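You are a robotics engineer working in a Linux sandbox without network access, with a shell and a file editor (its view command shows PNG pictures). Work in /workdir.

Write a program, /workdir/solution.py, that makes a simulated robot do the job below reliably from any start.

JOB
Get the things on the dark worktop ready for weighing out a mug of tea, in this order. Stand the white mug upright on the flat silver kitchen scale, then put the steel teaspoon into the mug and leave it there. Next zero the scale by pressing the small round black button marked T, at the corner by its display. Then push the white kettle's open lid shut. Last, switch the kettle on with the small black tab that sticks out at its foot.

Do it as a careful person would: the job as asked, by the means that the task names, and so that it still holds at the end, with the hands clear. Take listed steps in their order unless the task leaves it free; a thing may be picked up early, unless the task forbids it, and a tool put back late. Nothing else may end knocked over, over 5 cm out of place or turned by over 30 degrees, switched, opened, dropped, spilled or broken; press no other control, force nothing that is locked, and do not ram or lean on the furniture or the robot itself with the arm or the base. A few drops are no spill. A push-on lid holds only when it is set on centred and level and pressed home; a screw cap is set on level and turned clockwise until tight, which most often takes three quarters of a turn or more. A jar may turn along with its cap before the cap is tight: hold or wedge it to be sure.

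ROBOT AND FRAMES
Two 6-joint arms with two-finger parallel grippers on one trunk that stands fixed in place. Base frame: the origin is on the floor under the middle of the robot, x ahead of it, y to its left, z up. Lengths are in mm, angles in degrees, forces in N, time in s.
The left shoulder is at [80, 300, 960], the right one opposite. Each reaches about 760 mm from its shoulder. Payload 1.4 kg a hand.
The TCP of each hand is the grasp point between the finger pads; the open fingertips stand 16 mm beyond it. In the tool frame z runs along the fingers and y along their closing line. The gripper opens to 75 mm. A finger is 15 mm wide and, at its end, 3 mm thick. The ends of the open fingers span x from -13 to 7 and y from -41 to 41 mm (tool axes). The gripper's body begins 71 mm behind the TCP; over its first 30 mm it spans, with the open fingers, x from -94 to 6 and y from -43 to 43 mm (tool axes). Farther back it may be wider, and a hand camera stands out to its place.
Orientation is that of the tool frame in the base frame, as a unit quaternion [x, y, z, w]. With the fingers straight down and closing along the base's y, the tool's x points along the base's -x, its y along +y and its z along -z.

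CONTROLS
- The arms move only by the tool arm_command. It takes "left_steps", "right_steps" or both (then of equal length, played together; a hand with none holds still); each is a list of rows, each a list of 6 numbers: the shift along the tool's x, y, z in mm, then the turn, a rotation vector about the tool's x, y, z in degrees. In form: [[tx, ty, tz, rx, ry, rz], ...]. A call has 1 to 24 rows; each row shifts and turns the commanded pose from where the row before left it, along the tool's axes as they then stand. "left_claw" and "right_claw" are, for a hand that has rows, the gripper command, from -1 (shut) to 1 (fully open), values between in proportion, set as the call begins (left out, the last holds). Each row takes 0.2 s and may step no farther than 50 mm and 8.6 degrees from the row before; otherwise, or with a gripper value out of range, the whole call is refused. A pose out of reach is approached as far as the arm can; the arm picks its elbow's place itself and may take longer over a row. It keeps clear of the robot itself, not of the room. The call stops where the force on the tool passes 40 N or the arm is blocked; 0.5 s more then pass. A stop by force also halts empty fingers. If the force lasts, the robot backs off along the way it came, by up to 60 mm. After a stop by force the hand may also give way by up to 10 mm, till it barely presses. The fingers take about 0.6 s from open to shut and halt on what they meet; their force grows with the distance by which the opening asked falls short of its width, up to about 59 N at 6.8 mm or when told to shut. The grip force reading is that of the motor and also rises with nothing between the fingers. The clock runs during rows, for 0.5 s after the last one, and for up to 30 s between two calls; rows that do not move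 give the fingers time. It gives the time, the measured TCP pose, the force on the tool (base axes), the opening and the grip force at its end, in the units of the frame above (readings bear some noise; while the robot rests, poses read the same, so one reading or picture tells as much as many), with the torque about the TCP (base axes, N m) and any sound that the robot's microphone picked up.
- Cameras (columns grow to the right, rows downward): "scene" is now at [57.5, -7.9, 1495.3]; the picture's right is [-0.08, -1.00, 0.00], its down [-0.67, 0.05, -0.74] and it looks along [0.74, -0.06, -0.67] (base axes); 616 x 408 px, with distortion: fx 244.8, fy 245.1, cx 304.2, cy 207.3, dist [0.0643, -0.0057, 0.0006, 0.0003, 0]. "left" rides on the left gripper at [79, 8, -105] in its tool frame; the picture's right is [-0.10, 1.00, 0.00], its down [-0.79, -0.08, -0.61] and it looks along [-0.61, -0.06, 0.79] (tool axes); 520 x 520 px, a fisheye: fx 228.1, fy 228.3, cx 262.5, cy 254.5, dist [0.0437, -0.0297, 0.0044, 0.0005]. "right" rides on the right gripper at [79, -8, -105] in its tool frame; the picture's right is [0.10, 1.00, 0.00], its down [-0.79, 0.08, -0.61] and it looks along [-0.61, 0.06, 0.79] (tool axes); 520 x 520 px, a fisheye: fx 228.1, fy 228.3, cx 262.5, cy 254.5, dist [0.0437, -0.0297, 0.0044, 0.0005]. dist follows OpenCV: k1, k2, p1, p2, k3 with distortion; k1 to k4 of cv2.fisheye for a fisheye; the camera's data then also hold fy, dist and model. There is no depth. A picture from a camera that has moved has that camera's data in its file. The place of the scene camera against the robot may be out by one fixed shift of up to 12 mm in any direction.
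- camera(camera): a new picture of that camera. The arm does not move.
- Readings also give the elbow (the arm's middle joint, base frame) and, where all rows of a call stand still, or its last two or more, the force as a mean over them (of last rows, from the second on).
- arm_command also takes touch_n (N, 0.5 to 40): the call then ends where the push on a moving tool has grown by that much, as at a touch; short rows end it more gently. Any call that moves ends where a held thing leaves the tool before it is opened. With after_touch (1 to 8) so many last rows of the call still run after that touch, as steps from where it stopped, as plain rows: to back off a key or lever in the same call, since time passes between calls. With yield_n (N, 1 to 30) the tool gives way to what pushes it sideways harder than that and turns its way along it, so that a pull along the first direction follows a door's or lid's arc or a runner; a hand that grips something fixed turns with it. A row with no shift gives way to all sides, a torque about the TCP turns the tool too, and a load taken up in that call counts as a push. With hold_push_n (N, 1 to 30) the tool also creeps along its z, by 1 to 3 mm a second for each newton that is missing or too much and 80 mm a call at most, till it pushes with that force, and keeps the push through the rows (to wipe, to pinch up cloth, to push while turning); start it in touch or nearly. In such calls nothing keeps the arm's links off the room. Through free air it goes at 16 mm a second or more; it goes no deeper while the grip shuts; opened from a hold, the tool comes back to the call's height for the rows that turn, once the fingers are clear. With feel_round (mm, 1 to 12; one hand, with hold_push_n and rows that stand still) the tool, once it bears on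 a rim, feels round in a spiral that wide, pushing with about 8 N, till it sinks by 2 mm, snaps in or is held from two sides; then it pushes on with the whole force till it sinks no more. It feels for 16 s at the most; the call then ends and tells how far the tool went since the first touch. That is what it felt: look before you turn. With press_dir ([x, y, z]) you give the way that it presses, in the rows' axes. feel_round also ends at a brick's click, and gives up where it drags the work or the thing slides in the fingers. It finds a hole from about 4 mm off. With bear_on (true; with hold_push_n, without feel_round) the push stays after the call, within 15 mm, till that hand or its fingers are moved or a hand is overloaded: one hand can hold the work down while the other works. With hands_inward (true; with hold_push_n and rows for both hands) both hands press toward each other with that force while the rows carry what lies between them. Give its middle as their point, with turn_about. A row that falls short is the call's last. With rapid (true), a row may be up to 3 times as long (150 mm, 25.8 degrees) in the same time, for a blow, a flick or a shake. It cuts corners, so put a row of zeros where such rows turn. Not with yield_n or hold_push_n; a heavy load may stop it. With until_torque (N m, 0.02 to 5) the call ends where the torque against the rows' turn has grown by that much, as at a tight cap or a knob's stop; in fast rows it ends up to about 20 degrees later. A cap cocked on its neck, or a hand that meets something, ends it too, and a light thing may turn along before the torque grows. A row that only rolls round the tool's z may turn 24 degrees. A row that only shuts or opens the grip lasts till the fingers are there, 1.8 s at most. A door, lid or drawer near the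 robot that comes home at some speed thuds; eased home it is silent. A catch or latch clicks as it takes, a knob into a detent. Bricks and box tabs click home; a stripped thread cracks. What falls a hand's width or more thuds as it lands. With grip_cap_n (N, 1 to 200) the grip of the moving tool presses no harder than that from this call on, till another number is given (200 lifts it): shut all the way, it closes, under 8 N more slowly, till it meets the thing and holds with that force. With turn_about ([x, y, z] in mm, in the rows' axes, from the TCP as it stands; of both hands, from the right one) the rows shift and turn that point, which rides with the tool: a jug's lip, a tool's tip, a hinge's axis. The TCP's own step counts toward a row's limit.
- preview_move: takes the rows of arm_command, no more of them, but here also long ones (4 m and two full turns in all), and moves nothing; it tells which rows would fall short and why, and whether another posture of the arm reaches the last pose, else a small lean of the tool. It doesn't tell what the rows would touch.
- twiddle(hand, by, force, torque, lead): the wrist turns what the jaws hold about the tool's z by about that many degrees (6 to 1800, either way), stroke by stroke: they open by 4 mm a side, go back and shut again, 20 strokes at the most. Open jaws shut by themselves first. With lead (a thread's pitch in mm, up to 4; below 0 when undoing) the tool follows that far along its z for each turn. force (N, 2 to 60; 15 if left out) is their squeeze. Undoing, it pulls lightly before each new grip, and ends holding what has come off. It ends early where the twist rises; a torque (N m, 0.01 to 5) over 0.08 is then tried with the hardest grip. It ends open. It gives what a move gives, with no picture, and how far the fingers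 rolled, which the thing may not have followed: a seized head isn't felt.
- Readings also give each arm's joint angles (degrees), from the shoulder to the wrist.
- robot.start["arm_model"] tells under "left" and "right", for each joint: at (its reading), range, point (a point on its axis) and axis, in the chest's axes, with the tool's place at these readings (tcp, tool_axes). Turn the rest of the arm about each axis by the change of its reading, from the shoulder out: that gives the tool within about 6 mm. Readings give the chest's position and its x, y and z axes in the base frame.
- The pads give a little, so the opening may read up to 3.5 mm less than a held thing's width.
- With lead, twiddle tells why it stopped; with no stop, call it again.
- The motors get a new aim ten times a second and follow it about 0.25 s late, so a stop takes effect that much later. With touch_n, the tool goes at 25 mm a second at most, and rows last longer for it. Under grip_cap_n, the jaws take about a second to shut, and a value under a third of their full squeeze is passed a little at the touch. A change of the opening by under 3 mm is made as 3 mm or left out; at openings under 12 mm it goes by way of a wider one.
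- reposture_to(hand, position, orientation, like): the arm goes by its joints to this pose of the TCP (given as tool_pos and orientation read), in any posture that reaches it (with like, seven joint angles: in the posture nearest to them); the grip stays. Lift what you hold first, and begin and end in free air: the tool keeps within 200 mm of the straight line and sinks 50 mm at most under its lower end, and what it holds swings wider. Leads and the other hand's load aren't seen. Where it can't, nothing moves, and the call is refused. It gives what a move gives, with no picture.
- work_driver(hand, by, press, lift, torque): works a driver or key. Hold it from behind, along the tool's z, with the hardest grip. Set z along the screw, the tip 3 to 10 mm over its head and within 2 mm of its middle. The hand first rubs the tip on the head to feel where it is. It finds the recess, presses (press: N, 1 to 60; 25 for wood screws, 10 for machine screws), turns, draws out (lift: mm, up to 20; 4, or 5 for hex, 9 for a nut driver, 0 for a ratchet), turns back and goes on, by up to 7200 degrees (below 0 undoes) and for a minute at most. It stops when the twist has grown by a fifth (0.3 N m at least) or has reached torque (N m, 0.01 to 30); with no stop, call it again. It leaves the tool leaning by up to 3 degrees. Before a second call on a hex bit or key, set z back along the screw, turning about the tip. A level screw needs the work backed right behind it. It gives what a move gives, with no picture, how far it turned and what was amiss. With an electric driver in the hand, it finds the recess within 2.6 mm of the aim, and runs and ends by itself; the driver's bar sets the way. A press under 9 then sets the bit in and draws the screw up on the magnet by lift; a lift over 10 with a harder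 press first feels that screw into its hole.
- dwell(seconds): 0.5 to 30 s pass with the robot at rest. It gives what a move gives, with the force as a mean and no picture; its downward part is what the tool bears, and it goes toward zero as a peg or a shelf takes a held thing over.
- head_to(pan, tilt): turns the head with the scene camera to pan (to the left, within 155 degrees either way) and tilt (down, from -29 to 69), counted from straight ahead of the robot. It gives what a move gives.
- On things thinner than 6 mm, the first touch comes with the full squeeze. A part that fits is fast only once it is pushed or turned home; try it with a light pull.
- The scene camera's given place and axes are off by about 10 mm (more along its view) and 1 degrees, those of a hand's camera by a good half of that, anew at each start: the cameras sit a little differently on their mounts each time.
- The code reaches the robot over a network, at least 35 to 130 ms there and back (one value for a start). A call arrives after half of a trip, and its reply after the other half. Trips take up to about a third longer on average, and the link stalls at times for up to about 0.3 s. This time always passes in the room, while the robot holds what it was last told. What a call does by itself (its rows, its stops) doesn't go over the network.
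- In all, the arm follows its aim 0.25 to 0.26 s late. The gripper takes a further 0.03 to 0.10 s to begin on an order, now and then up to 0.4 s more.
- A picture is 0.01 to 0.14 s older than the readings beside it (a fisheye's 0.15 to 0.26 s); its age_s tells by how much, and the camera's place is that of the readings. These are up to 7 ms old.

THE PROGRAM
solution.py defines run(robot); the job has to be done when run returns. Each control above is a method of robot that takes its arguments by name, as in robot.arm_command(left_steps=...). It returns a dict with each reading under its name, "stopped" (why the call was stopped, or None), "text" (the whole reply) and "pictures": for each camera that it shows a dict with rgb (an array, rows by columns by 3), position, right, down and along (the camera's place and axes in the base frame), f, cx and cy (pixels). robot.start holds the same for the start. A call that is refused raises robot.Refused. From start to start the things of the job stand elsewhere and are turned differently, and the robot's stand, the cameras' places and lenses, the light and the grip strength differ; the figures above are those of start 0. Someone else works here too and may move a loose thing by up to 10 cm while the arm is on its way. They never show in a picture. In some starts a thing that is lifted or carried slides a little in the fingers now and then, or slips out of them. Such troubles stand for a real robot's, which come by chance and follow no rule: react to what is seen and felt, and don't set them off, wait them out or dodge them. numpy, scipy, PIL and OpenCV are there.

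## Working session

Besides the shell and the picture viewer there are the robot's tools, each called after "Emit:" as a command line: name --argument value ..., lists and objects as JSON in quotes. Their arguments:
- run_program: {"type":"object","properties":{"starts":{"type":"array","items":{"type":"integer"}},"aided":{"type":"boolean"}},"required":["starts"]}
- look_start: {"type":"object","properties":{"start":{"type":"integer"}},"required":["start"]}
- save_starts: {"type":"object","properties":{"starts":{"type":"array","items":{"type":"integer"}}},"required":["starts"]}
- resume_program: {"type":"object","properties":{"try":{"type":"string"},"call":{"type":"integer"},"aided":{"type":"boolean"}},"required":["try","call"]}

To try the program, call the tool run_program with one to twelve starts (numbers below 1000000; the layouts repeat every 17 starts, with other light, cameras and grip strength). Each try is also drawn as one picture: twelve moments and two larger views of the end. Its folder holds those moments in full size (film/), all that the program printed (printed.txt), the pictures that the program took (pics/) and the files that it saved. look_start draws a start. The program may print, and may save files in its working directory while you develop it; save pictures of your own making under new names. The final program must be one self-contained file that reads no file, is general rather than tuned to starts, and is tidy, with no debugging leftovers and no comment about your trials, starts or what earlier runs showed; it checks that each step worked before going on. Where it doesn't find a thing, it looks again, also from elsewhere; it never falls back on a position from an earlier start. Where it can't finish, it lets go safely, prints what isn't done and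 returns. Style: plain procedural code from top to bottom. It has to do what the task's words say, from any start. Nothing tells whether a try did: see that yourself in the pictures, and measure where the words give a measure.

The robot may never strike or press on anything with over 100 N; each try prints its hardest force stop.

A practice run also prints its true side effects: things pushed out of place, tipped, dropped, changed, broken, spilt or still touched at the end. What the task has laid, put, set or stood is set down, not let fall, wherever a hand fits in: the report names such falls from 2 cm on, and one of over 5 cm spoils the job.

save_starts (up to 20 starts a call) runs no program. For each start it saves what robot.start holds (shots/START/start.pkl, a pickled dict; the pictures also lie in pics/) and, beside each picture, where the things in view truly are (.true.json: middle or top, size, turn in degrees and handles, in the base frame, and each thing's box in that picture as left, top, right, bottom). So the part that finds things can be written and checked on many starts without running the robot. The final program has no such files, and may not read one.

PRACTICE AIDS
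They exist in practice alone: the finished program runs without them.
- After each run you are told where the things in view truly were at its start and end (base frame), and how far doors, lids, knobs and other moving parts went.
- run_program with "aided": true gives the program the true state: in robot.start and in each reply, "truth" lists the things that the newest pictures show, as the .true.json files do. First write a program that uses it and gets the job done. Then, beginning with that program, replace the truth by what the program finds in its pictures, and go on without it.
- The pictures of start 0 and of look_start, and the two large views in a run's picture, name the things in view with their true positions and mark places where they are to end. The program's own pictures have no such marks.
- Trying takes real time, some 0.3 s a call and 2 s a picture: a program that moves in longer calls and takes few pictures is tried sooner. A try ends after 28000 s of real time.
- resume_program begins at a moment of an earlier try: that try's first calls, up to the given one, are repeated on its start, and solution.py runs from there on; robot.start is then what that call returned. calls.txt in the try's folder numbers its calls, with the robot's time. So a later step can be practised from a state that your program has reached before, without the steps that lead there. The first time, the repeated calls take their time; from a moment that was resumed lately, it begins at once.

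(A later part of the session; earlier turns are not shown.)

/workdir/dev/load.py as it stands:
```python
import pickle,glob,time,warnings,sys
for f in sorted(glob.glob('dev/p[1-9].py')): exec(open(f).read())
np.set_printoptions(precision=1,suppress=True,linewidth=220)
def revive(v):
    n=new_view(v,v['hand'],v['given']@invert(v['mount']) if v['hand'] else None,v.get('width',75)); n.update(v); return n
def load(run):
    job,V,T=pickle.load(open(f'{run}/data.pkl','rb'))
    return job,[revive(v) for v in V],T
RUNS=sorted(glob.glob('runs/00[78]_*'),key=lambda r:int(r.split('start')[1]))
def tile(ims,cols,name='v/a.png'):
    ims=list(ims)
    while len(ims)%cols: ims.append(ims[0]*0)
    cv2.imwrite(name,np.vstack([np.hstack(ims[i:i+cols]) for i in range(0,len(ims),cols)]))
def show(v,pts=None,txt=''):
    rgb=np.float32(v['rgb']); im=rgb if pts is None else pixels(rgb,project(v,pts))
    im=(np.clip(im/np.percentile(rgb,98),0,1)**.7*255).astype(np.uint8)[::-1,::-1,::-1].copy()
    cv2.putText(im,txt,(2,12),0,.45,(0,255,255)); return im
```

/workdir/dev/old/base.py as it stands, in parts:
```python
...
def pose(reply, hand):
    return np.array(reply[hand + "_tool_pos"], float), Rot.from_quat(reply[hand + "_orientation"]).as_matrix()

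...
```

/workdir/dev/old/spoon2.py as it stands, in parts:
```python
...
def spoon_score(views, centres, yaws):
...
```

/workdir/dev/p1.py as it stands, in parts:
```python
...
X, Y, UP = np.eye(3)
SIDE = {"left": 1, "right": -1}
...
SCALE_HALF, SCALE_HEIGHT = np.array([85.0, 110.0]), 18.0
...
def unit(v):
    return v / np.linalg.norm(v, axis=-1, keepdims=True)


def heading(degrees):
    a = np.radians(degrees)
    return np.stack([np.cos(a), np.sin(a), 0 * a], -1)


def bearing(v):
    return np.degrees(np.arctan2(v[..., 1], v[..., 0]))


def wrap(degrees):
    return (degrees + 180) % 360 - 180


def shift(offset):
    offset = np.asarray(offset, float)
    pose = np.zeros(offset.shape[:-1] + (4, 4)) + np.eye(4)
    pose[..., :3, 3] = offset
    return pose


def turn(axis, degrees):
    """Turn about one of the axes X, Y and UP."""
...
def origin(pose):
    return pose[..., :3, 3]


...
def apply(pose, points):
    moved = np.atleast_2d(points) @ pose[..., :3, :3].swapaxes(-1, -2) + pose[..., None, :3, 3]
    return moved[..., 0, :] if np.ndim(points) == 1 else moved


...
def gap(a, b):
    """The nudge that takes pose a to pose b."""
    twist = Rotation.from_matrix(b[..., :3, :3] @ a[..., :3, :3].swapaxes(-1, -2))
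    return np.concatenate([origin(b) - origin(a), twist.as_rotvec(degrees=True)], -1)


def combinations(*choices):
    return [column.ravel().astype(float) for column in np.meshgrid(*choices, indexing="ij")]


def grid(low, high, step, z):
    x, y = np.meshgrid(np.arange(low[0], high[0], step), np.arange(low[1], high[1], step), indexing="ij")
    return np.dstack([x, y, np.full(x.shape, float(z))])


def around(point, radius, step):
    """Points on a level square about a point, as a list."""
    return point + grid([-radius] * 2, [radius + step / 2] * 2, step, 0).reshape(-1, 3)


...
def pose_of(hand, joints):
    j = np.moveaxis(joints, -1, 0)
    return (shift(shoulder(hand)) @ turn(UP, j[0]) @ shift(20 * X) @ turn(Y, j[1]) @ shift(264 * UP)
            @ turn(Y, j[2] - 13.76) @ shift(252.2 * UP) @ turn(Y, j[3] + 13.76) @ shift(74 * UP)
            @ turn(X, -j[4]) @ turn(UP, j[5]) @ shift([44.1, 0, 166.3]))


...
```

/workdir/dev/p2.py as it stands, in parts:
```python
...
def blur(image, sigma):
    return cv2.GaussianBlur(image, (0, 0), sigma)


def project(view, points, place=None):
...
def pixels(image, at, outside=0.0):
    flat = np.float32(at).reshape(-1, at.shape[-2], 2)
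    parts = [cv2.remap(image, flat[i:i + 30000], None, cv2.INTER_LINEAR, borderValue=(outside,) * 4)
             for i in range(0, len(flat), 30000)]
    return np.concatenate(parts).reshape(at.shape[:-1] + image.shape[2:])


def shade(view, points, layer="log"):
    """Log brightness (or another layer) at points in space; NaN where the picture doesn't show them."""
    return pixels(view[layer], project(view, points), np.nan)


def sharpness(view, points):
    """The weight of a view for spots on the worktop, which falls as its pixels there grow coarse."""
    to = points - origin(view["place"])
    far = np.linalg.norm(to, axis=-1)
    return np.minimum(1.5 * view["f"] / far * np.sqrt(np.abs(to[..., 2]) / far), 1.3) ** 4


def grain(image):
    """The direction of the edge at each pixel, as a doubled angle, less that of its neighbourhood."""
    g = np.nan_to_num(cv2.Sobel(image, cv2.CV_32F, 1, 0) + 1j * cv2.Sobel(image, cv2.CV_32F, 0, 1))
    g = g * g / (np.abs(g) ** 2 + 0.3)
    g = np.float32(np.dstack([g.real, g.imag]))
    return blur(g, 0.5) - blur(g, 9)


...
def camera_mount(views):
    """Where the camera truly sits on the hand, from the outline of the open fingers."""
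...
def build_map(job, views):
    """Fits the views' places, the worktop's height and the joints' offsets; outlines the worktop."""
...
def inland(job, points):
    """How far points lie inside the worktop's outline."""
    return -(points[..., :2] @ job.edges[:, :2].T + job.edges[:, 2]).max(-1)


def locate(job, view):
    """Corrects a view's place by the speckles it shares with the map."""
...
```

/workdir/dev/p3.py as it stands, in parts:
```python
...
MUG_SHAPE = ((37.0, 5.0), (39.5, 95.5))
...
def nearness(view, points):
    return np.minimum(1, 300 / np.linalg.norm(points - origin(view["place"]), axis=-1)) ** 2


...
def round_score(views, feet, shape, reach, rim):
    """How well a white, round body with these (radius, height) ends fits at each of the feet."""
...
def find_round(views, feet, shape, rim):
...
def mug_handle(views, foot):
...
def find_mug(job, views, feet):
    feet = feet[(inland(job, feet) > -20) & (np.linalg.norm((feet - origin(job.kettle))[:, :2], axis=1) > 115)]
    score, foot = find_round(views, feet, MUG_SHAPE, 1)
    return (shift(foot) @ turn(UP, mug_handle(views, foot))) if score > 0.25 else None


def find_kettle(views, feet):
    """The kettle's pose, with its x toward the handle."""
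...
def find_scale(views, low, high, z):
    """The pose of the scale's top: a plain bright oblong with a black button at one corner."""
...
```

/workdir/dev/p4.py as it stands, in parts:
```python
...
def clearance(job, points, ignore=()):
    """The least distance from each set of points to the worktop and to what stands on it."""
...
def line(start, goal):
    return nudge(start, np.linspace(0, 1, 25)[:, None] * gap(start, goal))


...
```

```bash
cd /workdir; cat > dev/p3b.py <<'E'


def spoon_parts():
    """The spoon, bowl toward +x: points on its two edges, their tangents, and its middle line."""
    along = [-68, -55, -40, -20, 0, 15, 24, 30, 38, 47, 58, 66]
    s = np.r_[np.linspace(-67, 21, 32), np.linspace(26, 66, 16)]
    middle = np.column_stack([s, 0 * s, np.interp(s, along, [3.5, 3, 4, 7.5, 10.5, 11, 8, 8, 6.5, 6, 7, 7.5])])
    half = Y * np.interp(s, along, [4, 4, 3.5, 3.5, 2.5, 2, 2.5, 9.5, 13.5, 15, 13, 6.5])[:, None]
    edges = np.array([middle + half, middle - half])
    return edges.reshape(-1, 3), unit(np.gradient(edges, axis=1)).reshape(-1, 3), middle, half
E
cat > dev/t.py <<'E'
exec(open('dev/load.py').read()); exec(open('dev/p3b.py').read())
END={34:(561,-81,-136),43:(465,-325,63)}
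E_,TG,MID,HALF=spoon_parts()
def sc(views,poses):
    p,t=apply(poses,E_),apply(poses,E_+TG); tot=0
    for v in views:
        a=project(v,p); d=(project(v,t)-a)@[1,1j]; d=-d*d/np.abs(d)**2; g=pixels(v['grain'],a,np.nan)
        tot=tot+np.nan_to_num(g[...,0]*d.real+g[...,1]*d.imag).mean(1)+0.3*np.nan_to_num(np.tanh((2*shade(v,apply(poses,MID))-shade(v,apply(poses,MID+HALF+4*Y))-shade(v,apply(poses,MID-HALF-4*Y))))).mean(1)
    return tot/len(views)
def ref(views,pose):
    for r,st,a in ((5,1.5,1.2),(3,.5,.4)):
        x,y,w=combinations(*[np.arange(-r,r+1)]*3); P=pose@shift(np.column_stack([x*st,y*st,0*x]))@turn(UP,w*a); s=sc(views,P); pose=P[s.argmax()]
    return pose,s.max()
ims=[]
for r in RUNS:
    job,V,T=load(r); n=int(r[-2:])
    K=V[:7]; job.mount={h:camera_mount([v for v in K if v['hand']==h]) for h in SIDE}
    if n==45:
        build_map(job,K); build_map(job,K)
        for v in V[7:]: v['place']=pose_of(v['hand'],v['joints']+job.bias[v['hand']])@job.mount[v['hand']]; locate(job,v)
        feet = grid((380, -620), (880, 300), 7.0, job.top).reshape(-1, 3)
        job.kettle = find_kettle(K, feet); job.mug = find_mug(job, K, feet); job.scale = find_scale(K, (330, -600), (900, 560), job.top + SCALE_HEIGHT); print(job.bias,job.top,origin(job.mug),bearing(job.mug[:3,0]))
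    m=np.array(T['mug']['centre'])-19*heading(T['mug']['yaw'])
    a=np.array([m,T['kitchen scale']['centre']])[:,:2]@[1,1j]; b=np.array([origin(job.mug),origin(job.scale)])[:,:2]@[1,1j]
    k=(b[1]-b[0])/(a[1]-a[0]); k/=abs(k)
    def place(x,y,w):
        z=(x+1j*y-a.mean())*k+b.mean(); return shift([z.real,z.imag,job.top])@turn(UP,w+np.degrees(np.angle(k)))
    c=T['teaspoon']['centre']; P=[place(c[0],c[1],T['teaspoon']['yaw'])]+([place(*END[n])] if n in END else [])
    near=sorted(V[1:7]+[V[7]],key=lambda v:-sharpness(v,origin(P[0])))[:2]
    p0,s0=ref(near,P[0]); PP=[p0]
    if n in END: PP.append(ref([v for v in V[8:] if v['tag']!='mug'],P[1])[0])
    for i,v in enumerate(V): v['spoon']=PP[0] if i<7 or len(PP)==1 else PP[int(np.argmax([ref([v],p)[1] for p in PP]))]
    print(n,'%.2f'%s0,gap(P[0],p0)[[0,1,5]],[int(v['spoon'] is not PP[0]) for v in V[7:]],'sharp',np.sort([sharpness(v,origin(p0)) for v in V[1:7]])[::-1][:3].round(2).tolist(),[round(float(sharpness(v,origin(v['spoon']))),1) for v in V[7:]])
    keep=("rgb","hand","place","given","joints","mount","f","fy","cx","cy","dist","model","tag","width","position","right","down","along","spoon")
    job.keys=None; pickle.dump((job,[{q:v[q] for q in keep if q in v} for v in V],T),open(f'{r}/data.pkl','wb'))
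    for v in [sorted(V[1:7],key=lambda v:-sharpness(v,origin(p0)))[0]]+[v for v in V[7:] if v['tag']!='mug'][:3]:
        ims.append(show(v,apply(v['spoon'],grid((-30,-90),(30,90),0.75,7)[...,[1,0,2]]),f"{n} {v['hand'][0]} {v['tag']}"))
    while len(ims)%4: ims.append(ims[0]*0)
tile(ims,8)
E
time python3 dev/t.py
```

```text
34 0.53 [ 2.5 -0.3  3.6] [0, 0, 0, 0, 1] sharp [0.42, 0.24, 0.19] [2.4, 2.4, 0.6, 1.3, 1.7]
35 0.81 [ 2.6 -2.4  2. ] [0, 0, 0, 0] sharp [0.71, 0.59, 0.27] [2.9, 2.9, 0.4, 0.6]
36 0.57 [ 1.  -0.3 -3.2] [0, 0, 0, 0] sharp [0.91, 0.9, 0.34] [2.9, 2.9, 0.5, 0.3]
37 0.80 [ 3.5  0.4 -1.2] [0, 0, 0, 0, 0] sharp [0.7, 0.3, 0.29] [2.9, 2.9, 0.4, 2.0, 2.9]
38 0.71 [ 2.1  2.5 -3.6] [0, 0, 0, 0, 0] sharp [0.24, 0.18, 0.09] [1.7, 1.1, 0.1, 0.8, 1.2]
39 0.59 [ 3.7 -0.2  2. ] [0, 0, 0, 0, 0] sharp [0.64, 0.5, 0.2] [2.7, 2.9, 0.2, 2.9, 2.9]
40 0.68 [4.3 0.1 1.2] [0, 0, 0, 0, 0] sharp [0.51, 0.34, 0.19] [2.9, 2.9, 0.2, 2.8, 2.9]
41 0.47 [ 2.1  2.  -3.2] [0, 0, 0, 0, 0] sharp [0.47, 0.27, 0.2] [2.5, 2.9, 0.2, 2.9, 2.9]
42 0.86 [ 1.8 -1.2  1.6] [0, 0, 0, 0, 0] sharp [1.67, 1.48, 0.54] [2.9, 2.9, 0.7, 1.6, 2.4]
43 0.53 [ 2.5 -0.5  0. ] [0, 1, 1, 1, 1] sharp [2.32, 1.9, 0.78] [2.9, 2.9, 2.9, 0.3, 0.2]
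44 0.76 [ 3.2 -0.   2. ] [0, 0, 0, 0, 0] sharp [1.13, 0.46, 0.35] [2.9, 2.9, 0.3, 2.4, 2.9]
{'left': array([ 1.3,  0.8, -0.7,  2.8,  1.2, -2.3]), 'right': array([ 1. , -0.5,  0.4, -1.7, -0.4, -0.6])} 906.3130065996047 [ 500.  -476.   906.3] -80.00000000000003
45 0.83 [ 1.1 -1.7  1.6] [0, 0, 0, 0] sharp [1.51, 1.13, 0.69] [2.9, 2.9, 1.3, 0.8]
real	0m18.890s
user	0m20.208s
sys	0m1.623s
```

View /workdir/v/a.png

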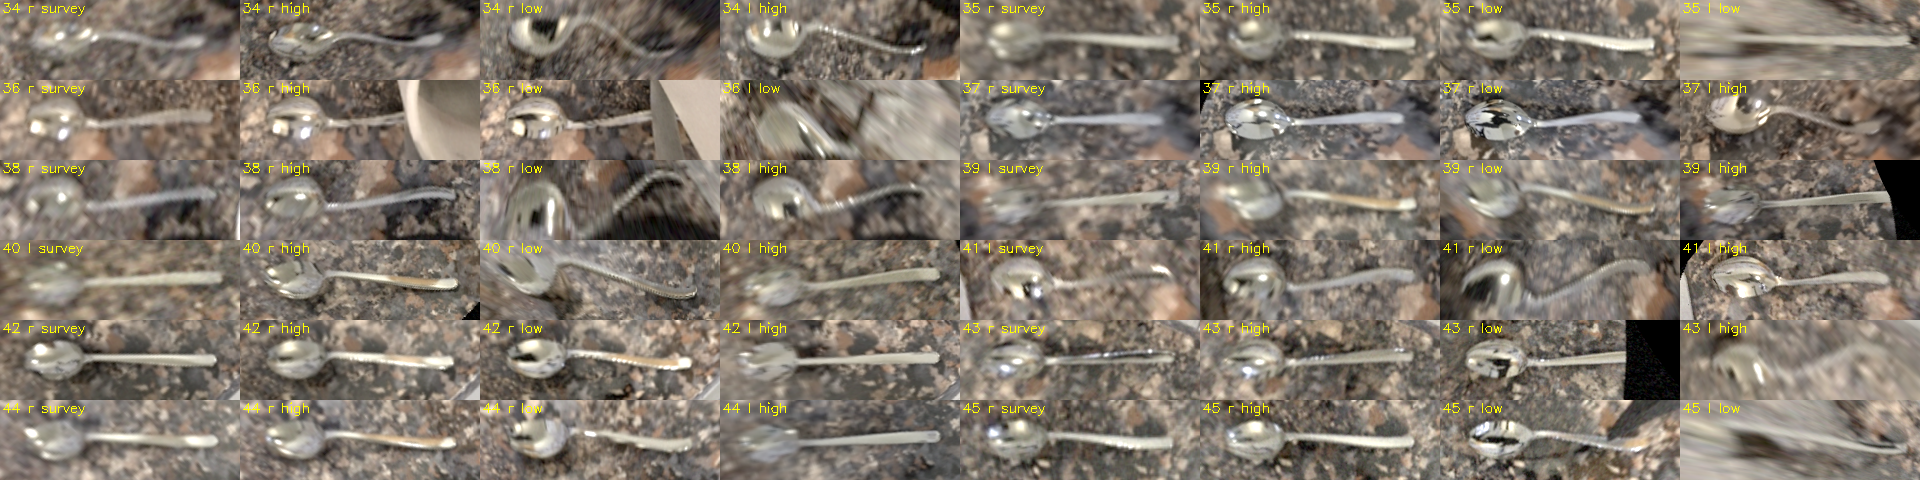

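```bash
cd /workdir; cat > dev/t.py <<'E'
exec(open('dev/load.py').read())
KS=np.array([-68,-55,-40,-20,0,15,24,30,38,47,58,66.])
W=np.array([4, 4, 3.5, 3.5, 2.5, 2, 2.5, 9.5, 13.5, 15, 13, 6.5]); H=np.array([3.5, 3, 4, 7.5, 10.5, 11, 8, 8, 6.5, 6, 7, 7.5])
def parts(W,H):
    s = np.r_[np.linspace(-67, 21, 32), np.linspace(26, 66, 16)]
    mid = np.column_stack([s, 0 * s, np.interp(s, KS, H)]); half = Y * np.interp(s, KS, W)[:, None]
    e = np.array([mid + half, mid - half]); return e.reshape(-1, 3), unit(np.gradient(e, axis=1)).reshape(-1, 3), mid, half
def sc(views,poses,O):
    E_,TG,MID,HALF=O
    p,t=apply(poses,E_),apply(poses,E_+TG); tot=0
    for v in views:
        a=project(v,p); d=(project(v,t)-a)@[1,1j]; d=-d*d/np.abs(d)**2; g=pixels(v['grain'],a,np.nan)
        tot=tot+np.nan_to_num(g[...,0]*d.real+g[...,1]*d.imag).mean(1)+0.3*np.nan_to_num(np.tanh((2*shade(v,apply(poses,MID))-shade(v,apply(poses,MID+HALF+4*Y))-shade(v,apply(poses,MID-HALF-4*Y))))).mean(1)
    return tot/len(views)
D=[]
for r in RUNS:
    job,V,T=load(r); p=V[0]['spoon']
    D.append([[v for v in V[1:] if np.allclose(v['spoon'],p) and sharpness(v,origin(p))>0.4],p,p.copy(),r])
for it in range(6):
    O=parts(W,H); out=[]
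    for d in D:
        x,y,w=combinations(*[np.arange(-3,4)]*3); P=d[1]@shift(np.column_stack([x*.7,y*.5,0*x]))@turn(UP,w*.5); s=sc(d[0],P,O); d[1]=P[s.argmax()]; out.append(s.max())
    f=lambda x:-sum(sc(d[0],d[1][None],parts(x[:12],x[12:24]))[0] for d in D)+0.001*(np.diff(x[12:],2)**2).sum()
    x=np.r_[W,H]
    for i in range(24):
        c=[x+np.eye(24)[i]*e for e in (-1.5,-.5,0,.5,1.5)]; x=min(c,key=f)
    W,H=x[:12],x[12:]
    def g(q):
        tot=0
        for d in D:
            x,y,w=combinations([0],np.arange(-2,3),np.arange(-2,3)); tot+=sc(d[0],d[1]@shift(np.column_stack([x,y*.8,0*x]))@turn(UP,w*.8),parts(W,H+q[0]+q[1]*KS/70)).max()
        return -tot
    q=min([(a,b) for a in(-1,0,1) for b in (-1,0,1)],key=g); H=H+q[0]+q[1]*KS/70
    print('%.3f'%np.mean(out),W,H,q)
print([gap(d[2],d[1])[[0,1,5]] for d in D])
for d in D:
    job,V,T=pickle.load(open(d[3]+'/data.pkl','rb'))
    for v in V:
        if np.allclose(v['spoon'],d[2]): v['spoon']=d[1]
    pickle.dump((job,V,T),open(d[3]+'/data.pkl','wb'))
ims=[]
O=parts(W,H)
for d in D[:12]:
    v=[v for v in d[0] if v['tag'] in('low','high')][-1 if len(ims)%2 else 1]; px=project(v,apply(d[1],O[0])); c=px.mean(0); r=np.abs(px-c).max()+8; k=300/(2*r)
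    M=np.array([[-k,0,(c[0]+r)*k],[0,-k,(c[1]+r)*k]])
    im=cv2.warpAffine(np.clip(v['rgb']/np.percentile(v['rgb'],98),0,1)**.7*255,M,(300,300),flags=cv2.INTER_CUBIC).clip(0,255).astype(np.uint8)[...,::-1].copy()
    for p in px@M[:,:2].T+M[:,2]: im[int(p[1]+.5),int(p[0]+.5)]=(0,0,255)
    ims.append(im)
tile(ims,6)
E
time python3 dev/t.py
```

```text
0.512 [ 4.   4.   3.5  3.   2.5  2.   2.5 10.  14.  15.  12.5  6.5] [ 3.   1.7  3.9  8.2 12.  13.7 10.8  9.9  8.5  9.2  8.8  9.9] (1, 1)
0.574 [ 4.   4.   4.   3.   2.5  2.5  4.  10.5 14.  15.  12.   6. ] [ 1.6  0.9  2.9  7.4 11.5 13.9 12.7 10.9  9.1  9.8 10.2 11.4] (0, 1)
0.616 [ 4.   4.   4.   3.   2.5  2.   4.  10.5 14.  15.  12.   6. ] [ 2.1  1.4  2.9  7.4 11.5 13.4 12.7 10.9  9.1  9.3 10.2 10.9] (0, 0)
0.620 [ 4.   4.   4.   3.   2.5  2.   3.5 10.5 14.  14.5 12.   6. ] [ 2.1  1.4  2.9  7.4 11.5 13.4 12.7 10.9  9.1  9.3 10.2 10.9] (0, 0)
0.620 [ 4.   4.   4.   3.   2.5  2.5  3.5 10.5 14.  14.5 12.   6. ] [ 2.1  1.4  2.9  7.4 11.5 13.4 12.7 10.9  9.1  9.3 10.2 10.9] (0, 0)
0.620 [ 4.   4.   4.   3.   2.5  2.5  3.5 10.5 14.  14.5 12.   6.5] [ 2.1  1.4  2.9  7.4 11.5 13.4 12.7 10.9  9.1  9.3 10.2 10.9] (0, 0)
[array([-2.5, -0.7, -2.5]), array([-1.7,  0.4, -1.5]), array([-1.5, -0.1,  2.5]), array([-3.4, -0.9,  1. ]), array([-2.5, -0.5,  3. ]), array([-1.6, -0.5, -1.5]), array([-2.3, -0.2, -1.5]), array([-1.5, -0.2,  3. ]), array([-0.8,  0.2, -1. ]), array([-1.2, -0.2,  1. ]), array([-2.1,  0.1, -1.5]), array([-0.9, -0.4, -1.5])]
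real	0m21.973s
user	0m21.644s
sys	0m0.492s
```

View /workdir/v/a.png

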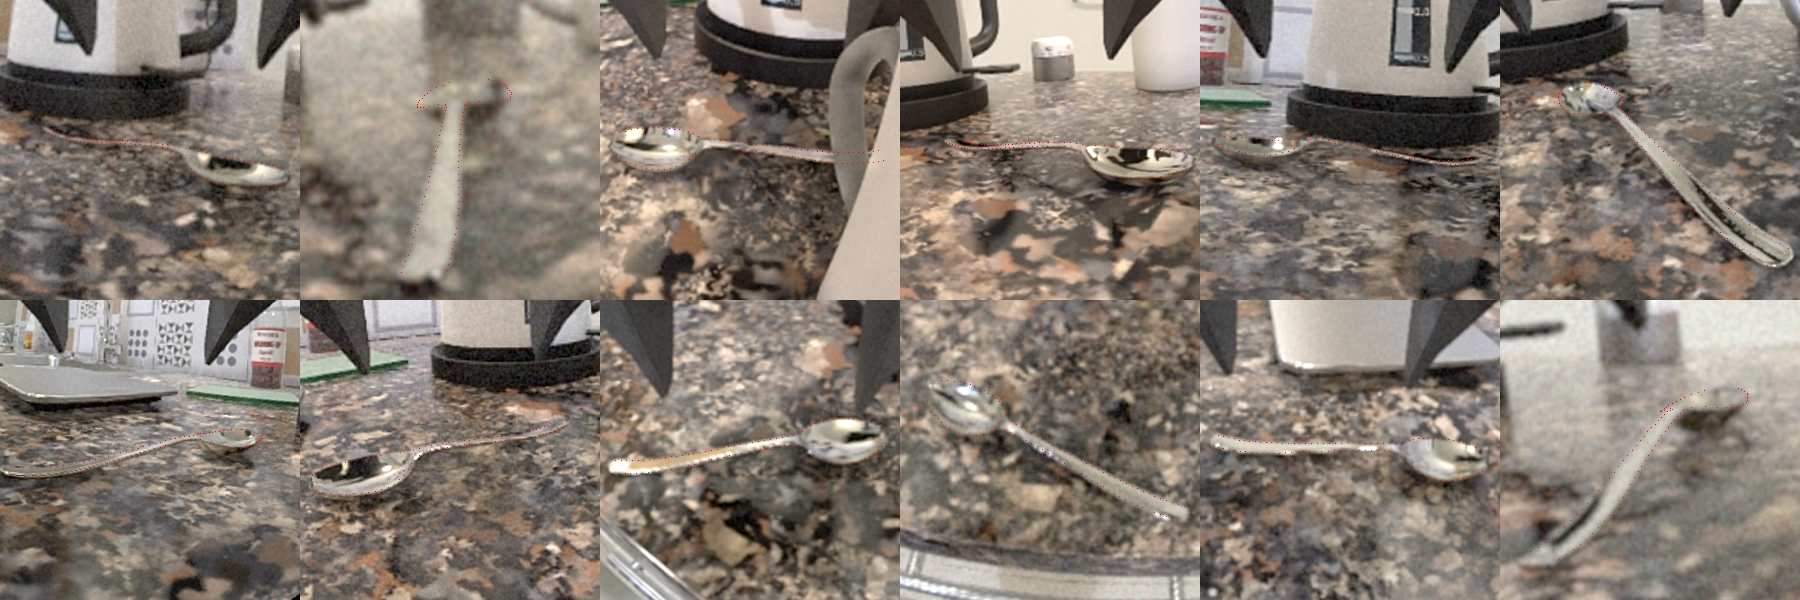

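```bash
cd /workdir; cat > dev/p3b.py <<'E'


def spoon_shape():
    """The spoon as it lies, bowl toward +x: points on its middle line, and its half width at each."""
    along = [-68, -55, -40, -20, 0, 15, 24, 30, 38, 47, 58, 66]
    s = np.r_[np.linspace(-67, 21, 24), np.linspace(27, 66, 12)]
    height = np.interp(s, along, [2, 1.5, 3, 7.5, 11.5, 13.5, 12.5, 11, 9, 9.5, 10, 11])
    half = np.interp(s, along, [4, 4, 4, 3, 2.5, 2.5, 3.5, 10.5, 14, 14.5, 12, 6.5])
    return np.column_stack([s, 0 * s, height]), Y * half[:, None]


def along_edge(view, points, ahead):
    """How well the picture's edges at points run toward the points ahead."""
    at = project(view, points)
    way = (project(view, ahead) - at) @ [1, 1j]
    way = -way * way / (np.abs(way) ** 2 + 1e-9)
    g = pixels(view["grain"], at, np.nan)
    return g[..., 0] * way.real + g[..., 1] * way.imag


def spoon_cues(views, poses):
    middle, half = spoon_shape()
    total, weight = 0, 0
    for view in views:
        edges = [along_edge(view, apply(poses, e), apply(poses, e + 0.3 * np.gradient(e, axis=0))) for e in (middle + half, middle - half)]
        at = project(view, apply(poses, np.vstack([middle, middle + half + 5 * Y, middle - half - 5 * Y])))
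        on, one, other = np.split(pixels(view["log"], at, np.nan), 3, 1)
        blue, blue_one, blue_other = np.split(pixels(view["blue"], at, np.nan), 3, 1)
        cues = np.stack([*edges, np.tanh((on - np.maximum(one, other)) / 0.5), np.tanh((2 * blue - blue_one - blue_other) / 0.4),
                         np.tanh(np.abs(np.gradient(on, axis=1)) / 0.15), np.tanh(np.abs(one - other)),
                         np.tanh(on - np.nanmedian(np.nan_to_num(np.hstack([one, other]), nan=4.0), axis=1, keepdims=True))], -1)
        w = sharpness(view, origin(poses))[:, None, None] * np.isfinite(cues)
        total, weight = total + w * np.nan_to_num(cues), weight + w
    return (total / (weight + 0.05)).reshape(len(poses), 3, 12, -1).mean(2)


def spoon_candidates(job, views, low, high, count):
    step, margin = 2.0, 36
    middle, half = spoon_shape()
    layers = []
    for height in (2.5, 7.0, 11.0):
        points = grid(np.subtract(low, margin * step), np.add(high, margin * step), step, job.top + height)
        total, weight = 0, 0.05
        for view in views:
            image = shade(view, points) + shade(view, points, "blue")
            w = np.float32(sharpness(view, points) * np.isfinite(image))[..., None]
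            plain = np.nan_to_num(image, nan=np.nanmedian(view["log"]))
            total, weight = total + w * np.dstack([blur(grain(image), 0.7), np.tanh(2 * (blur(plain, 0.7) - blur(plain, 4)))]), weight + w
        layers.append(total / weight)
    points = points[margin:-margin, margin:-margin] * [1, 1, 0] + job.top * UP
    best, best_yaw = np.full(points.shape[:2], -1.0), np.zeros(points.shape[:2])
    for yaw in np.arange(0, 360, 4.0):
        cues = [layer @ np.float32([np.cos(np.radians(2 * yaw)), -np.sin(np.radians(2 * yaw)), 1]) for layer in layers]
        spots = np.vstack([middle[:24], middle[24:] + 0.6 * half[24:], middle[24:] - 0.6 * half[24:]])
        sums = np.zeros((4,) + best.shape, np.float32)
        for n, (x, y, z) in enumerate(apply(turn(UP, yaw), spots)):
            i, j, k = round(x / step) + margin, round(y / step) + margin, min(int(z / 4.6), 2)
            sums[n // 12] += (cues[k] if n < 24 else layers[k][..., 2])[i:i + best.shape[0], j:j + best.shape[1]]
        score = (sums[:2].min(0) + sums[:2].mean(0) + sums[2:].mean(0)) / 36
        best_yaw[score > best] = yaw
        best = np.maximum(best, score)
    poses = (shift(points) @ turn(UP, best_yaw))[best == cv2.dilate(best, np.ones((5, 5)))]
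    score = best[best == cv2.dilate(best, np.ones((5, 5)))]
    outline = apply(poses, middle[::5])
    fits = (inland(job, outline).min(1) > -30) & (clearance(job, outline, ("spoon", "top")) > -3)
    return poses[fits][np.argsort(-score[fits])[:count]]


def refine_spoon(views, pose, score, stages=((3.0, 1.2, 1.5), (1.0, 0.5, 0.5))):
    for along, across, swing in stages:
        x, y, yaw = combinations(np.arange(-2, 3) * along, np.arange(-2, 3) * across, np.arange(-2, 3) * swing)
        poses = pose @ shift(np.column_stack([x, y, 0 * x])) @ turn(UP, yaw)
        fit = score(views, poses)
        pose = poses[fit.argmax()]
    return fit.max(), pose
E
cat > dev/t.py <<'E'
exec(open('dev/load.py').read()); exec(open('dev/p3b.py').read())
def feats(c):
    e=c[...,:2].reshape(len(c),-1)
    return np.column_stack([c[:,:2,:2].mean((1,2)),c[:,2,:2].mean(1),np.sort(e,1)[:,:2].mean(1),c[:,:2,2:].mean(1),c[:,2,2:]])
w0=np.array([1,.5,.5, .3,.2,0,0,0, .1,.1,0,0,.1])
S=lambda views,poses: feats(spoon_cues(views,poses))@w0
rows=[]
for r in RUNS:
    job,V,T=load(r); out=[]
    for name,K in [('S',V[1:7])]+[(v['hand'][0]+v['tag'][0],[v]) for v in V[7:] if v['tag']!='mug' and sharpness(v,origin(v['spoon']))>0.7]:
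        c=origin(K[0]['spoon']); t0=time.time()
        lo,hi=((380,-450),(760,200)) if name=='S' else (c[:2]-120,c[:2]+120)
        C=spoon_candidates(job,K,lo,hi,40 if name=='S' else 20); t1=time.time()
        g=gap(C,K[0]['spoon']); hit=np.flatnonzero((np.hypot(g[:,0],g[:,1])<10)&(np.abs(g[:,5])<7))
        R=[refine_spoon(sorted(K,key=lambda v:-sharpness(v,origin(p)))[:3],p,S,((3,1.2,1.5),))[1] for p in list(C)+[K[0]['spoon']]]
        F=np.vstack([feats(spoon_cues(K,p[None])) for p in R]); g=gap(np.array(R),K[0]['spoon']); good=(np.hypot(g[:,0],g[:,1])<12)&(np.abs(g[:,5])<8)
        s=F@w0; rows.append((r[-2:],name,F,good))
        out.append(f"{name} #{hit[0] if len(hit) else '-'} {s[-1]:.2f}/{s[~good].max():.2f}")
    print(r[-2:],' | '.join(out),'%.1f %.1f'%(t1-t0,time.time()-t1))
pickle.dump(rows,open('v/rows.pkl','wb'))
E
time python3 dev/t.py
```

```text
34 S #7 1.04/0.39 | rh #0 1.05/0.46 | rl #9 0.85/0.37 | lh #0 1.09/0.63 | ll #- 0.28/0.55 0.1 0.1
35 S #0 1.37/0.60 | rh #0 1.42/0.84 | rl #0 1.48/0.80 0.1 0.1
36 S #0 1.24/0.69 | rh #10 0.66/0.53 | rl #- 0.93/0.70 0.1 0.1
37 S #0 1.36/0.32 | rh #0 1.61/0.64 | rl #0 1.26/0.54 | lh #0 1.16/0.57 | ll #4 0.85/0.51 0.1 0.1
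38 S #4 0.85/0.38 | rh #0 1.21/0.81 | rl #- 0.68/0.78 | lh #0 1.12/0.45 | ll #- 0.79/0.48 0.1 0.1
39 S #0 0.96/0.34 | rh #0 1.08/0.57 | rl #0 0.73/0.41 | lh #- 0.93/0.45 | ll #- 0.90/0.71 0.1 0.1
40 S #0 1.22/0.43 | rh #0 1.11/0.44 | rl #- 0.47/0.53 | lh #0 1.36/0.72 | ll #0 1.21/0.79 0.1 0.1
41 S #6 0.78/0.41 | rh #0 0.96/0.51 | rl #- 0.54/0.43 | lh #0 1.32/0.51 | ll #0 0.90/0.57 0.1 0.1
42 S #0 1.56/0.51 | rh #0 1.52/0.73 | rl #0 1.11/0.62 | lh #0 1.54/0.91 | ll #- 0.82/0.60 0.1 0.1
43 S #0 1.05/0.65 | rh #0 1.01/0.79 | rl #1 1.04/0.50 0.1 0.1
44 S #0 1.25/0.48 | rh #0 1.16/0.54 | rl #0 1.23/0.67 | lh #0 1.38/0.89 | ll #0 0.97/0.57 0.1 0.1
45 S #0 1.49/0.72 | rh #0 1.64/0.82 | rl #- 0.67/0.59 | ll #1 0.74/0.54 0.1 0.1
real	0m26.735s
user	0m26.828s
sys	0m0.387s
```

```bash
cd /workdir; cat > dev/t2.py <<'E'
import pickle,numpy as np
from scipy.optimize import minimize
np.set_printoptions(precision=2,suppress=True,linewidth=200)
rows=pickle.load(open('v/rows.pkl','rb'))
names='eh eb emin ridge blue rough asym bright Bridge Bblue Brough Basym Bbright'.split()
P=np.array([F[-1] for _,n,F,g in rows]); N=np.vstack([F[~g] for _,n,F,g in rows])
print(names); print(P.mean(0),P.std(0)); print(N.mean(0),N.std(0))
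for use in (range(13),[0,1,2,3,4,5,12],[0,1,3,4,5,12],[0,1,3,4,12],[0,1,2,4,5,12]):
    use=list(use)
    f=lambda w:np.logaddexp(0,-(P[:,use]@w[1:]+w[0])).mean()+8*np.logaddexp(0,N[:,use]@w[1:]+w[0]).mean()+0.0004*(w[1:]**2).sum()
    r=minimize(f,np.zeros(len(use)+1)); w=r.x
    p=P[:,use]@w[1:]+w[0]; n=np.array([(F[~g][:,use]@w[1:]+w[0]).max() for _,_,F,g in rows])
    print('%.3f'%r.fun,dict(zip([names[u] for u in use],w[1:].round(1).tolist())),w[0].round(1))
    for t in ('S','h','l'):
        k=[i for i,r in enumerate(rows) if r[1][-1]==t]; print('   ',t,'pos',np.sort(p[k])[:4],'neg',np.sort(n[k])[-4:],'margin',np.sort((p-n)[k])[:4])
E
python3 dev/t2.py
```

```text
['eh', 'eb', 'emin', 'ridge', 'blue', 'rough', 'asym', 'bright', 'Bridge', 'Bblue', 'Brough', 'Basym', 'Bbright']
[0.45 0.35 0.27 0.59 0.23 0.32 0.32 0.49 0.33 0.27 0.57 0.35 0.35] [0.1  0.13 0.14 0.22 0.21 0.12 0.08 0.18 0.29 0.19 0.15 0.13 0.2 ]
[ 0.2   0.07 -0.03  0.03  0.11  0.31  0.46  0.22 -0.06  0.09  0.33  0.35  0.14] [0.08 0.06 0.07 0.27 0.19 0.19 0.16 0.19 0.24 0.21 0.22 0.18 0.18]
0.468 {'eh': 8.6, 'eb': 9.0, 'emin': 4.9, 'ridge': 5.5, 'blue': 0.6, 'rough': -1.9, 'asym': -1.0, 'bright': -6.5, 'Bridge': 2.0, 'Bblue': 2.8, 'Brough': 5.4, 'Basym': 3.6, 'Bbright': 0.3} -9.2
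    S pos [1.33 1.49 1.59 4.07] neg [-2.41 -1.75 -1.35 -0.96] margin [5.09 5.31 6.12 6.16]
    h pos [0.37 2.1  2.21 3.14] neg [-0.87 -0.6  -0.09  0.06] margin [3.03 3.42 3.98 4.63]
    l pos [-3.01 -1.04 -0.99 -0.78] neg [-0.78 -0.45  0.04  0.32] margin [-0.59 -0.53 -0.    0.46]
0.631 {'eh': 8.5, 'eb': 12.6, 'emin': 5.7, 'ridge': 2.6, 'blue': 0.8, 'rough': -0.1, 'Bbright': 0.8} -7.7
    S pos [0.73 1.69 1.9  2.67] neg [-2.22 -1.65 -1.6  -1.19] margin [4.76 5.4  5.45 5.89]
    h pos [-0.25  0.59  1.77  1.95] neg [0.14 0.15 0.46 0.51] margin [0.07 2.51 4.09 4.75]
    l pos [-5.33 -2.67 -2.44 -1.39] neg [-0.72 -0.16 -0.06  0.12] margin [-3.44 -0.67  0.22  1.29]
0.655 {'eh': 10.1, 'eb': 14.7, 'ridge': 2.8, 'blue': 0.9, 'rough': 0.7, 'Bbright': 0.7} -8.5
    S pos [0.58 1.48 1.66 1.99] neg [-2.3  -1.65 -1.43 -1.15] margin [4.74 5.05 5.41 5.65]
    h pos [0.08 0.7  1.8  1.82] neg [0.08 0.24 0.53 0.66] margin [0.04 2.82 4.35 4.39]
    l pos [-5.11 -2.58 -2.07 -1.31] neg [-0.49 -0.23 -0.11 -0.06] margin [-3.62 -0.82  1.06  1.5 ]
0.656 {'eh': 10.0, 'eb': 14.9, 'ridge': 2.8, 'blue': 0.9, 'Bbright': 0.7} -8.3
    S pos [0.62 1.48 1.69 1.97] neg [-2.28 -1.73 -1.52 -1.18] margin [4.72 4.99 5.38 5.55]
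    h pos [-0.05  0.68  1.85  1.88] neg [0.02 0.38 0.55 0.67] margin [0.01 2.71 4.46 4.5 ]
    l pos [-5.09 -2.51 -2.04 -1.39] neg [-0.57 -0.2  -0.1  -0.06] margin [-3.74 -0.82  1.01  1.46]
0.700 {'eh': 11.2, 'eb': 12.5, 'emin': 6.4, 'blue': 1.6, 'rough': 0.3, 'Bbright': 1.1} -8.2
    S pos [1.02 1.55 2.03 2.69] neg [-1.03 -0.88 -0.73 -0.58] margin [4.11 4.68 4.79 4.98]
    h pos [-0.35 -0.    1.5   2.43] neg [-0.64 -0.64 -0.5  -0.22] margin [0.49 2.32 3.25 3.97]
    l pos [-5.5  -3.17 -2.89 -1.74] neg [-1.42 -1.23 -1.16 -0.5 ] margin [-2.99 -0.94 -0.48 -0.27]
```

```bash
cd /workdir; sed -i 's/^for use in .*/for use in ([0,1,2,3,9,10],[0,1,2,3,10],[0,1,2,3,5,9,10]):/' dev/t2.py; python3 dev/t2.py | tail -12
python3 - <<'E'
s=open('dev/p3b.py').read()
a=s.index('def spoon_cues'); b=s.index('def spoon_candidates'); c=s.index('def refine_spoon')
s=s[:a]+'''def spoon_score(views, poses):
    """The spoon shows by its outline, a handle brighter than the worktop, and a grey, glinting bowl."""
    middle, half = spoon_shape()
    total, weight = 0, 0.05
    for view in views:
        edges = [along_edge(view, apply(poses, edge), apply(poses, edge + 0.3 * np.gradient(edge, axis=0)))
                 for edge in (middle + half, middle - half)]
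        at = project(view, apply(poses, np.vstack([middle, middle + half + 5 * Y, middle - half - 5 * Y])))
        on, one, other = np.split(pixels(view["log"], at, np.nan), 3, 1)
        blue, blue_one, blue_other = np.split(pixels(view["blue"], at, np.nan), 3, 1)
        cues = np.array([*edges, np.tanh((on - np.maximum(one, other)) / 0.5), np.tanh(np.abs(np.gradient(on, axis=1)) / 0.15),
                         np.tanh((2 * blue - blue_one - blue_other) / 0.4)])
        w = sharpness(view, origin(poses))[:, None] * np.isfinite(cues)
        total, weight = total + w * np.nan_to_num(cues), weight + w
    one, other, ridge, glint, grey = (total / weight).reshape(5, len(poses), 3, 12).mean(3)
    edges = (one + other) / 2
    weakest = np.sort(np.hstack([one, other]), 1)[:, :2].mean(1)
    return (edges[:, :2].mean(1) + edges[:, 2] + 0.55 * weakest
            + 0.3 * ridge[:, :2].mean(1) + 0.4 * glint[:, 2] + 0.25 * grey[:, 2])


'''+s[b:c]+'''def fit_spoon(views, pose):
    views = sorted(views, key=lambda view: -sharpness(view, origin(pose)))[:3]
    for along, across, swing in ((3.0, 1.5, 1.5), (1.2, 0.6, 0.6)):
        x, y, yaw = combinations(*(np.arange(-2, 3) * step for step in (along, across, swing)))
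        poses = pose @ shift(np.column_stack([x, y, 0 * x])) @ turn(UP, yaw)
        score = spoon_score(views, poses)
        pose = poses[score.argmax()]
    return score.max(), pose


def find_spoon(job, views, low, high):
    found = [fit_spoon(views, pose) for pose in spoon_candidates(job, views, low, high, 50)]
    return max(found, key=lambda entry: entry[0], default=(0, None))
'''
open('dev/p3b.py','w').write(s)
E
cat dev/p3b.py >> dev/p3.py; rm dev/p3b.py
cat > dev/t.py <<'E'
exec(open('dev/load.py').read())
for r in RUNS:
    job,V,T=load(r); out=[]
    for name,K in [('S',V[1:7])]+[(v['hand'][0]+v['tag'][0],[v]) for v in V[7:] if v['tag']!='mug' and sharpness(v,origin(v['spoon']))>0.7]:
        c=origin(K[0]['spoon']); t0=time.time()
        lo,hi=((380,-600),(760,300)) if name=='S' else (c[:2]-130,c[:2]+130)
        C=[fit_spoon(K,p) for p in spoon_candidates(job,K,lo,hi,50)]; s,p=max(C,key=lambda e:e[0]); g=gap(K[0]['spoon'],p)
        far=max([a for a,b in C if np.linalg.norm(origin(b)-c)>60]+[0])
        out.append(f"{name} {s:.2f}/{far:.2f} "+(f"{np.hypot(*g[:2]):.0f},{g[5]:.0f}" if np.hypot(*g[:2])<10 else "MISS(%.2f)"%fit_spoon(K,K[0]['spoon'])[0]))
    print(r[-2:],' | '.join(out))
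    v=[v for v in V if v['tag']=='mug'][0]; feet=around(origin(job.mug),130,5.0); s,f=find_round([v],feet,MUG_SHAPE,1)
    print('      mug survey %.2f near %.2f'%(round_score(V[:7],origin(job.mug)[None],MUG_SHAPE,3,1)[0],s),f-origin(job.mug),'handle',wrap(mug_handle([v],f)-T['mug']['yaw']),wrap(mug_handle(V[:7]+[v],f)-T['mug']['yaw']))
E
time python3 dev/t.py
```

```text
0.552 {'eh': 8.8, 'eb': 10.9, 'emin': 5.3, 'ridge': 2.0, 'Bblue': 3.6, 'Brough': 3.8} -9.6
    S pos [0.45 1.19 1.64 2.77] neg [-2.24 -2.14 -1.96 -0.78] margin [3.78 5.18 5.68 6.48]
    h pos [0.18 1.71 2.16 2.17] neg [-0.16 -0.01  0.04  0.83] margin [2.69 3.07 3.14 4.36]
    l pos [-4.22 -1.87 -1.74 -1.35] neg [-0.42  0.5   0.76  0.76] margin [-1.95 -1.42 -0.3   0.34]
0.605 {'eh': 9.9, 'eb': 12.2, 'emin': 5.1, 'ridge': 1.9, 'Brough': 3.2} -9.2
    S pos [0.36 0.91 1.29 2.35] neg [-2.01 -1.8  -1.24 -1.19] margin [4.14 4.59 5.01 5.07]
    h pos [0.33 0.49 1.58 2.  ] neg [0.04 0.2  0.29 0.39] margin [0.13 3.22 3.69 3.78]
    l pos [-4.24 -2.15 -1.67 -1.59] neg [-0.36  0.41  0.49  0.69] margin [-2.61 -1.23  0.32  1.47]
0.550 {'eh': 8.6, 'eb': 10.9, 'emin': 5.5, 'ridge': 1.9, 'rough': -1.1, 'Bblue': 3.6, 'Brough': 4.1} -9.3
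    S pos [0.51 1.21 1.56 2.76] neg [-2.33 -2.16 -2.02 -0.84] margin [3.87 5.22 5.4  6.35]
    h pos [0.04 1.62 2.16 2.31] neg [-0.18  0.02  0.12  0.71] margin [2.62 2.86 3.1  4.47]
    l pos [-4.07 -1.88 -1.83 -1.34] neg [-0.29  0.57  0.75  0.86] margin [-1.77 -1.54 -0.67  0.08]
34 S 1.29/0.63 0,0 | rh 1.51/0.73 1,-1 | rl 1.37/0.84 0,0 | lh 1.38/0.68 0,1 | ll 0.91/0.79 MISS(0.76)
      mug survey 0.40 near 0.37 [ 1. -1.  0.] handle -94.0 -6.0
35 S 1.68/0.78 2,0 | rh 1.81/0.61 1,0 | rl 1.98/0.85 0,-0
      mug survey 0.39 near 0.41 [98.   9.5  0. ] handle 5.0 105.0
36 S 1.51/0.74 1,-0 | rh 1.08/0.78 1,-1 | rl 1.20/0.70 3,1
      mug survey 0.68 near 0.68 [-26.   91.5   0. ] handle -23.0 173.0
37 S 1.67/0.58 1,0 | rh 1.92/0.70 1,-0 | rl 1.71/0.72 0,-0 | lh 1.52/0.64 0,0 | ll 1.22/0.67 1,1
      mug survey 0.70 near 0.52 [-1.5  0.5  0. ] handle 7.0 7.0
38 S 1.22/0.55 2,-0 | rh 1.63/0.76 2,1 | rl 0.98/0.91 MISS(0.87) | lh 1.48/0.65 2,-1 | ll 0.84/0.70 MISS(1.24)
      mug survey 0.77 near 0.64 [1. 0. 0.] handle 5.0 5.0
39 S 1.22/0.59 1,-1 | rh 1.45/0.69 0,-0 | rl 1.09/0.65 5,-0 | lh 1.02/0.77 8,-0 | ll 1.12/0.81 8,-1
      mug survey 0.77 near 0.63 [-1.  0.  0.] handle 3.0 3.0
40 S 1.52/0.59 1,-0 | rh 1.52/0.96 1,-0 | rl 0.86/0.86 MISS(0.82) | lh 1.70/0.66 0,-0 | ll 1.56/0.76 3,-0
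      mug survey 0.75 near 0.59 [-1.  -0.5  0. ] handle 50.0 -2.0
41 S 1.03/0.61 1,-0 | rh 1.36/0.81 1,0 | rl 0.80/0.74 MISS(1.08) | lh 1.68/0.74 1,0 | ll 1.40/0.76 2,0
      mug survey 0.68 near 0.55 [-1.  0.  0.] handle 4.0 0.0
42 S 2.07/0.78 1,-0 | rh 2.08/0.80 0,-0 | rl 1.75/0.67 0,0 | lh 1.79/0.74 1,-0 | ll 1.13/0.69 MISS(1.23)
      mug survey 0.49 near 0.42 [-0.5  1.   0. ] handle 2.0 2.0
43 S 1.50/0.81 1,0 | rh 1.39/0.89 1,-0 | rl 1.63/0.74 1,2
      mug survey 0.49 near 0.56 [-126.5  101.     0. ] handle 138.0 166.0
44 S 1.60/0.83 0,-0 | rh 1.69/0.83 1,1 | rl 1.74/0.69 0,-0 | lh 1.57/0.78 1,0 | ll 1.42/0.75 2,0
      mug survey 0.66 near 0.46 [-21. -85.   0.] handle -43.0 -75.0
45 S 1.81/0.70 0,0 | rh 2.08/0.82 1,0 | rl 0.78/0.72 MISS(1.30) | ll 1.02/0.60 0,0
      mug survey 0.41 near 0.55 [-130.   112.5    0. ] handle 6.0 -34.0
real	0m58.464s
user	0m58.439s
sys	0m0.494s
```

```bash
cd /workdir; cat > dev/t.py <<'E'
exec(open('dev/load.py').read())
ims=[]
for r in RUNS:
    if r[-2:] not in('34','43','45','40'): continue
    job,V,T=load(r); c=origin(job.mug)
    for v in [V[0]]+sorted(V[1:7],key=lambda v:-nearness(v,c))[:3]:
        e=origin(v['place']); d=unit(c+50*UP-e); a=unit(np.cross(d,UP)); b=np.cross(d,a); g=grid((-120,-120),(120,120),0.8,0)
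        ims.append(show(v,c+50*UP-g[...,:1]*b-g[...,1:2]*a,r[-2:]))
    ims.append(cv2.resize(show([v for v in V if v['tag']=='mug'][0]),(300,300),interpolation=cv2.INTER_AREA))
tile(ims,5)
E
python3 dev/t.py
```

```text
(no output)
```

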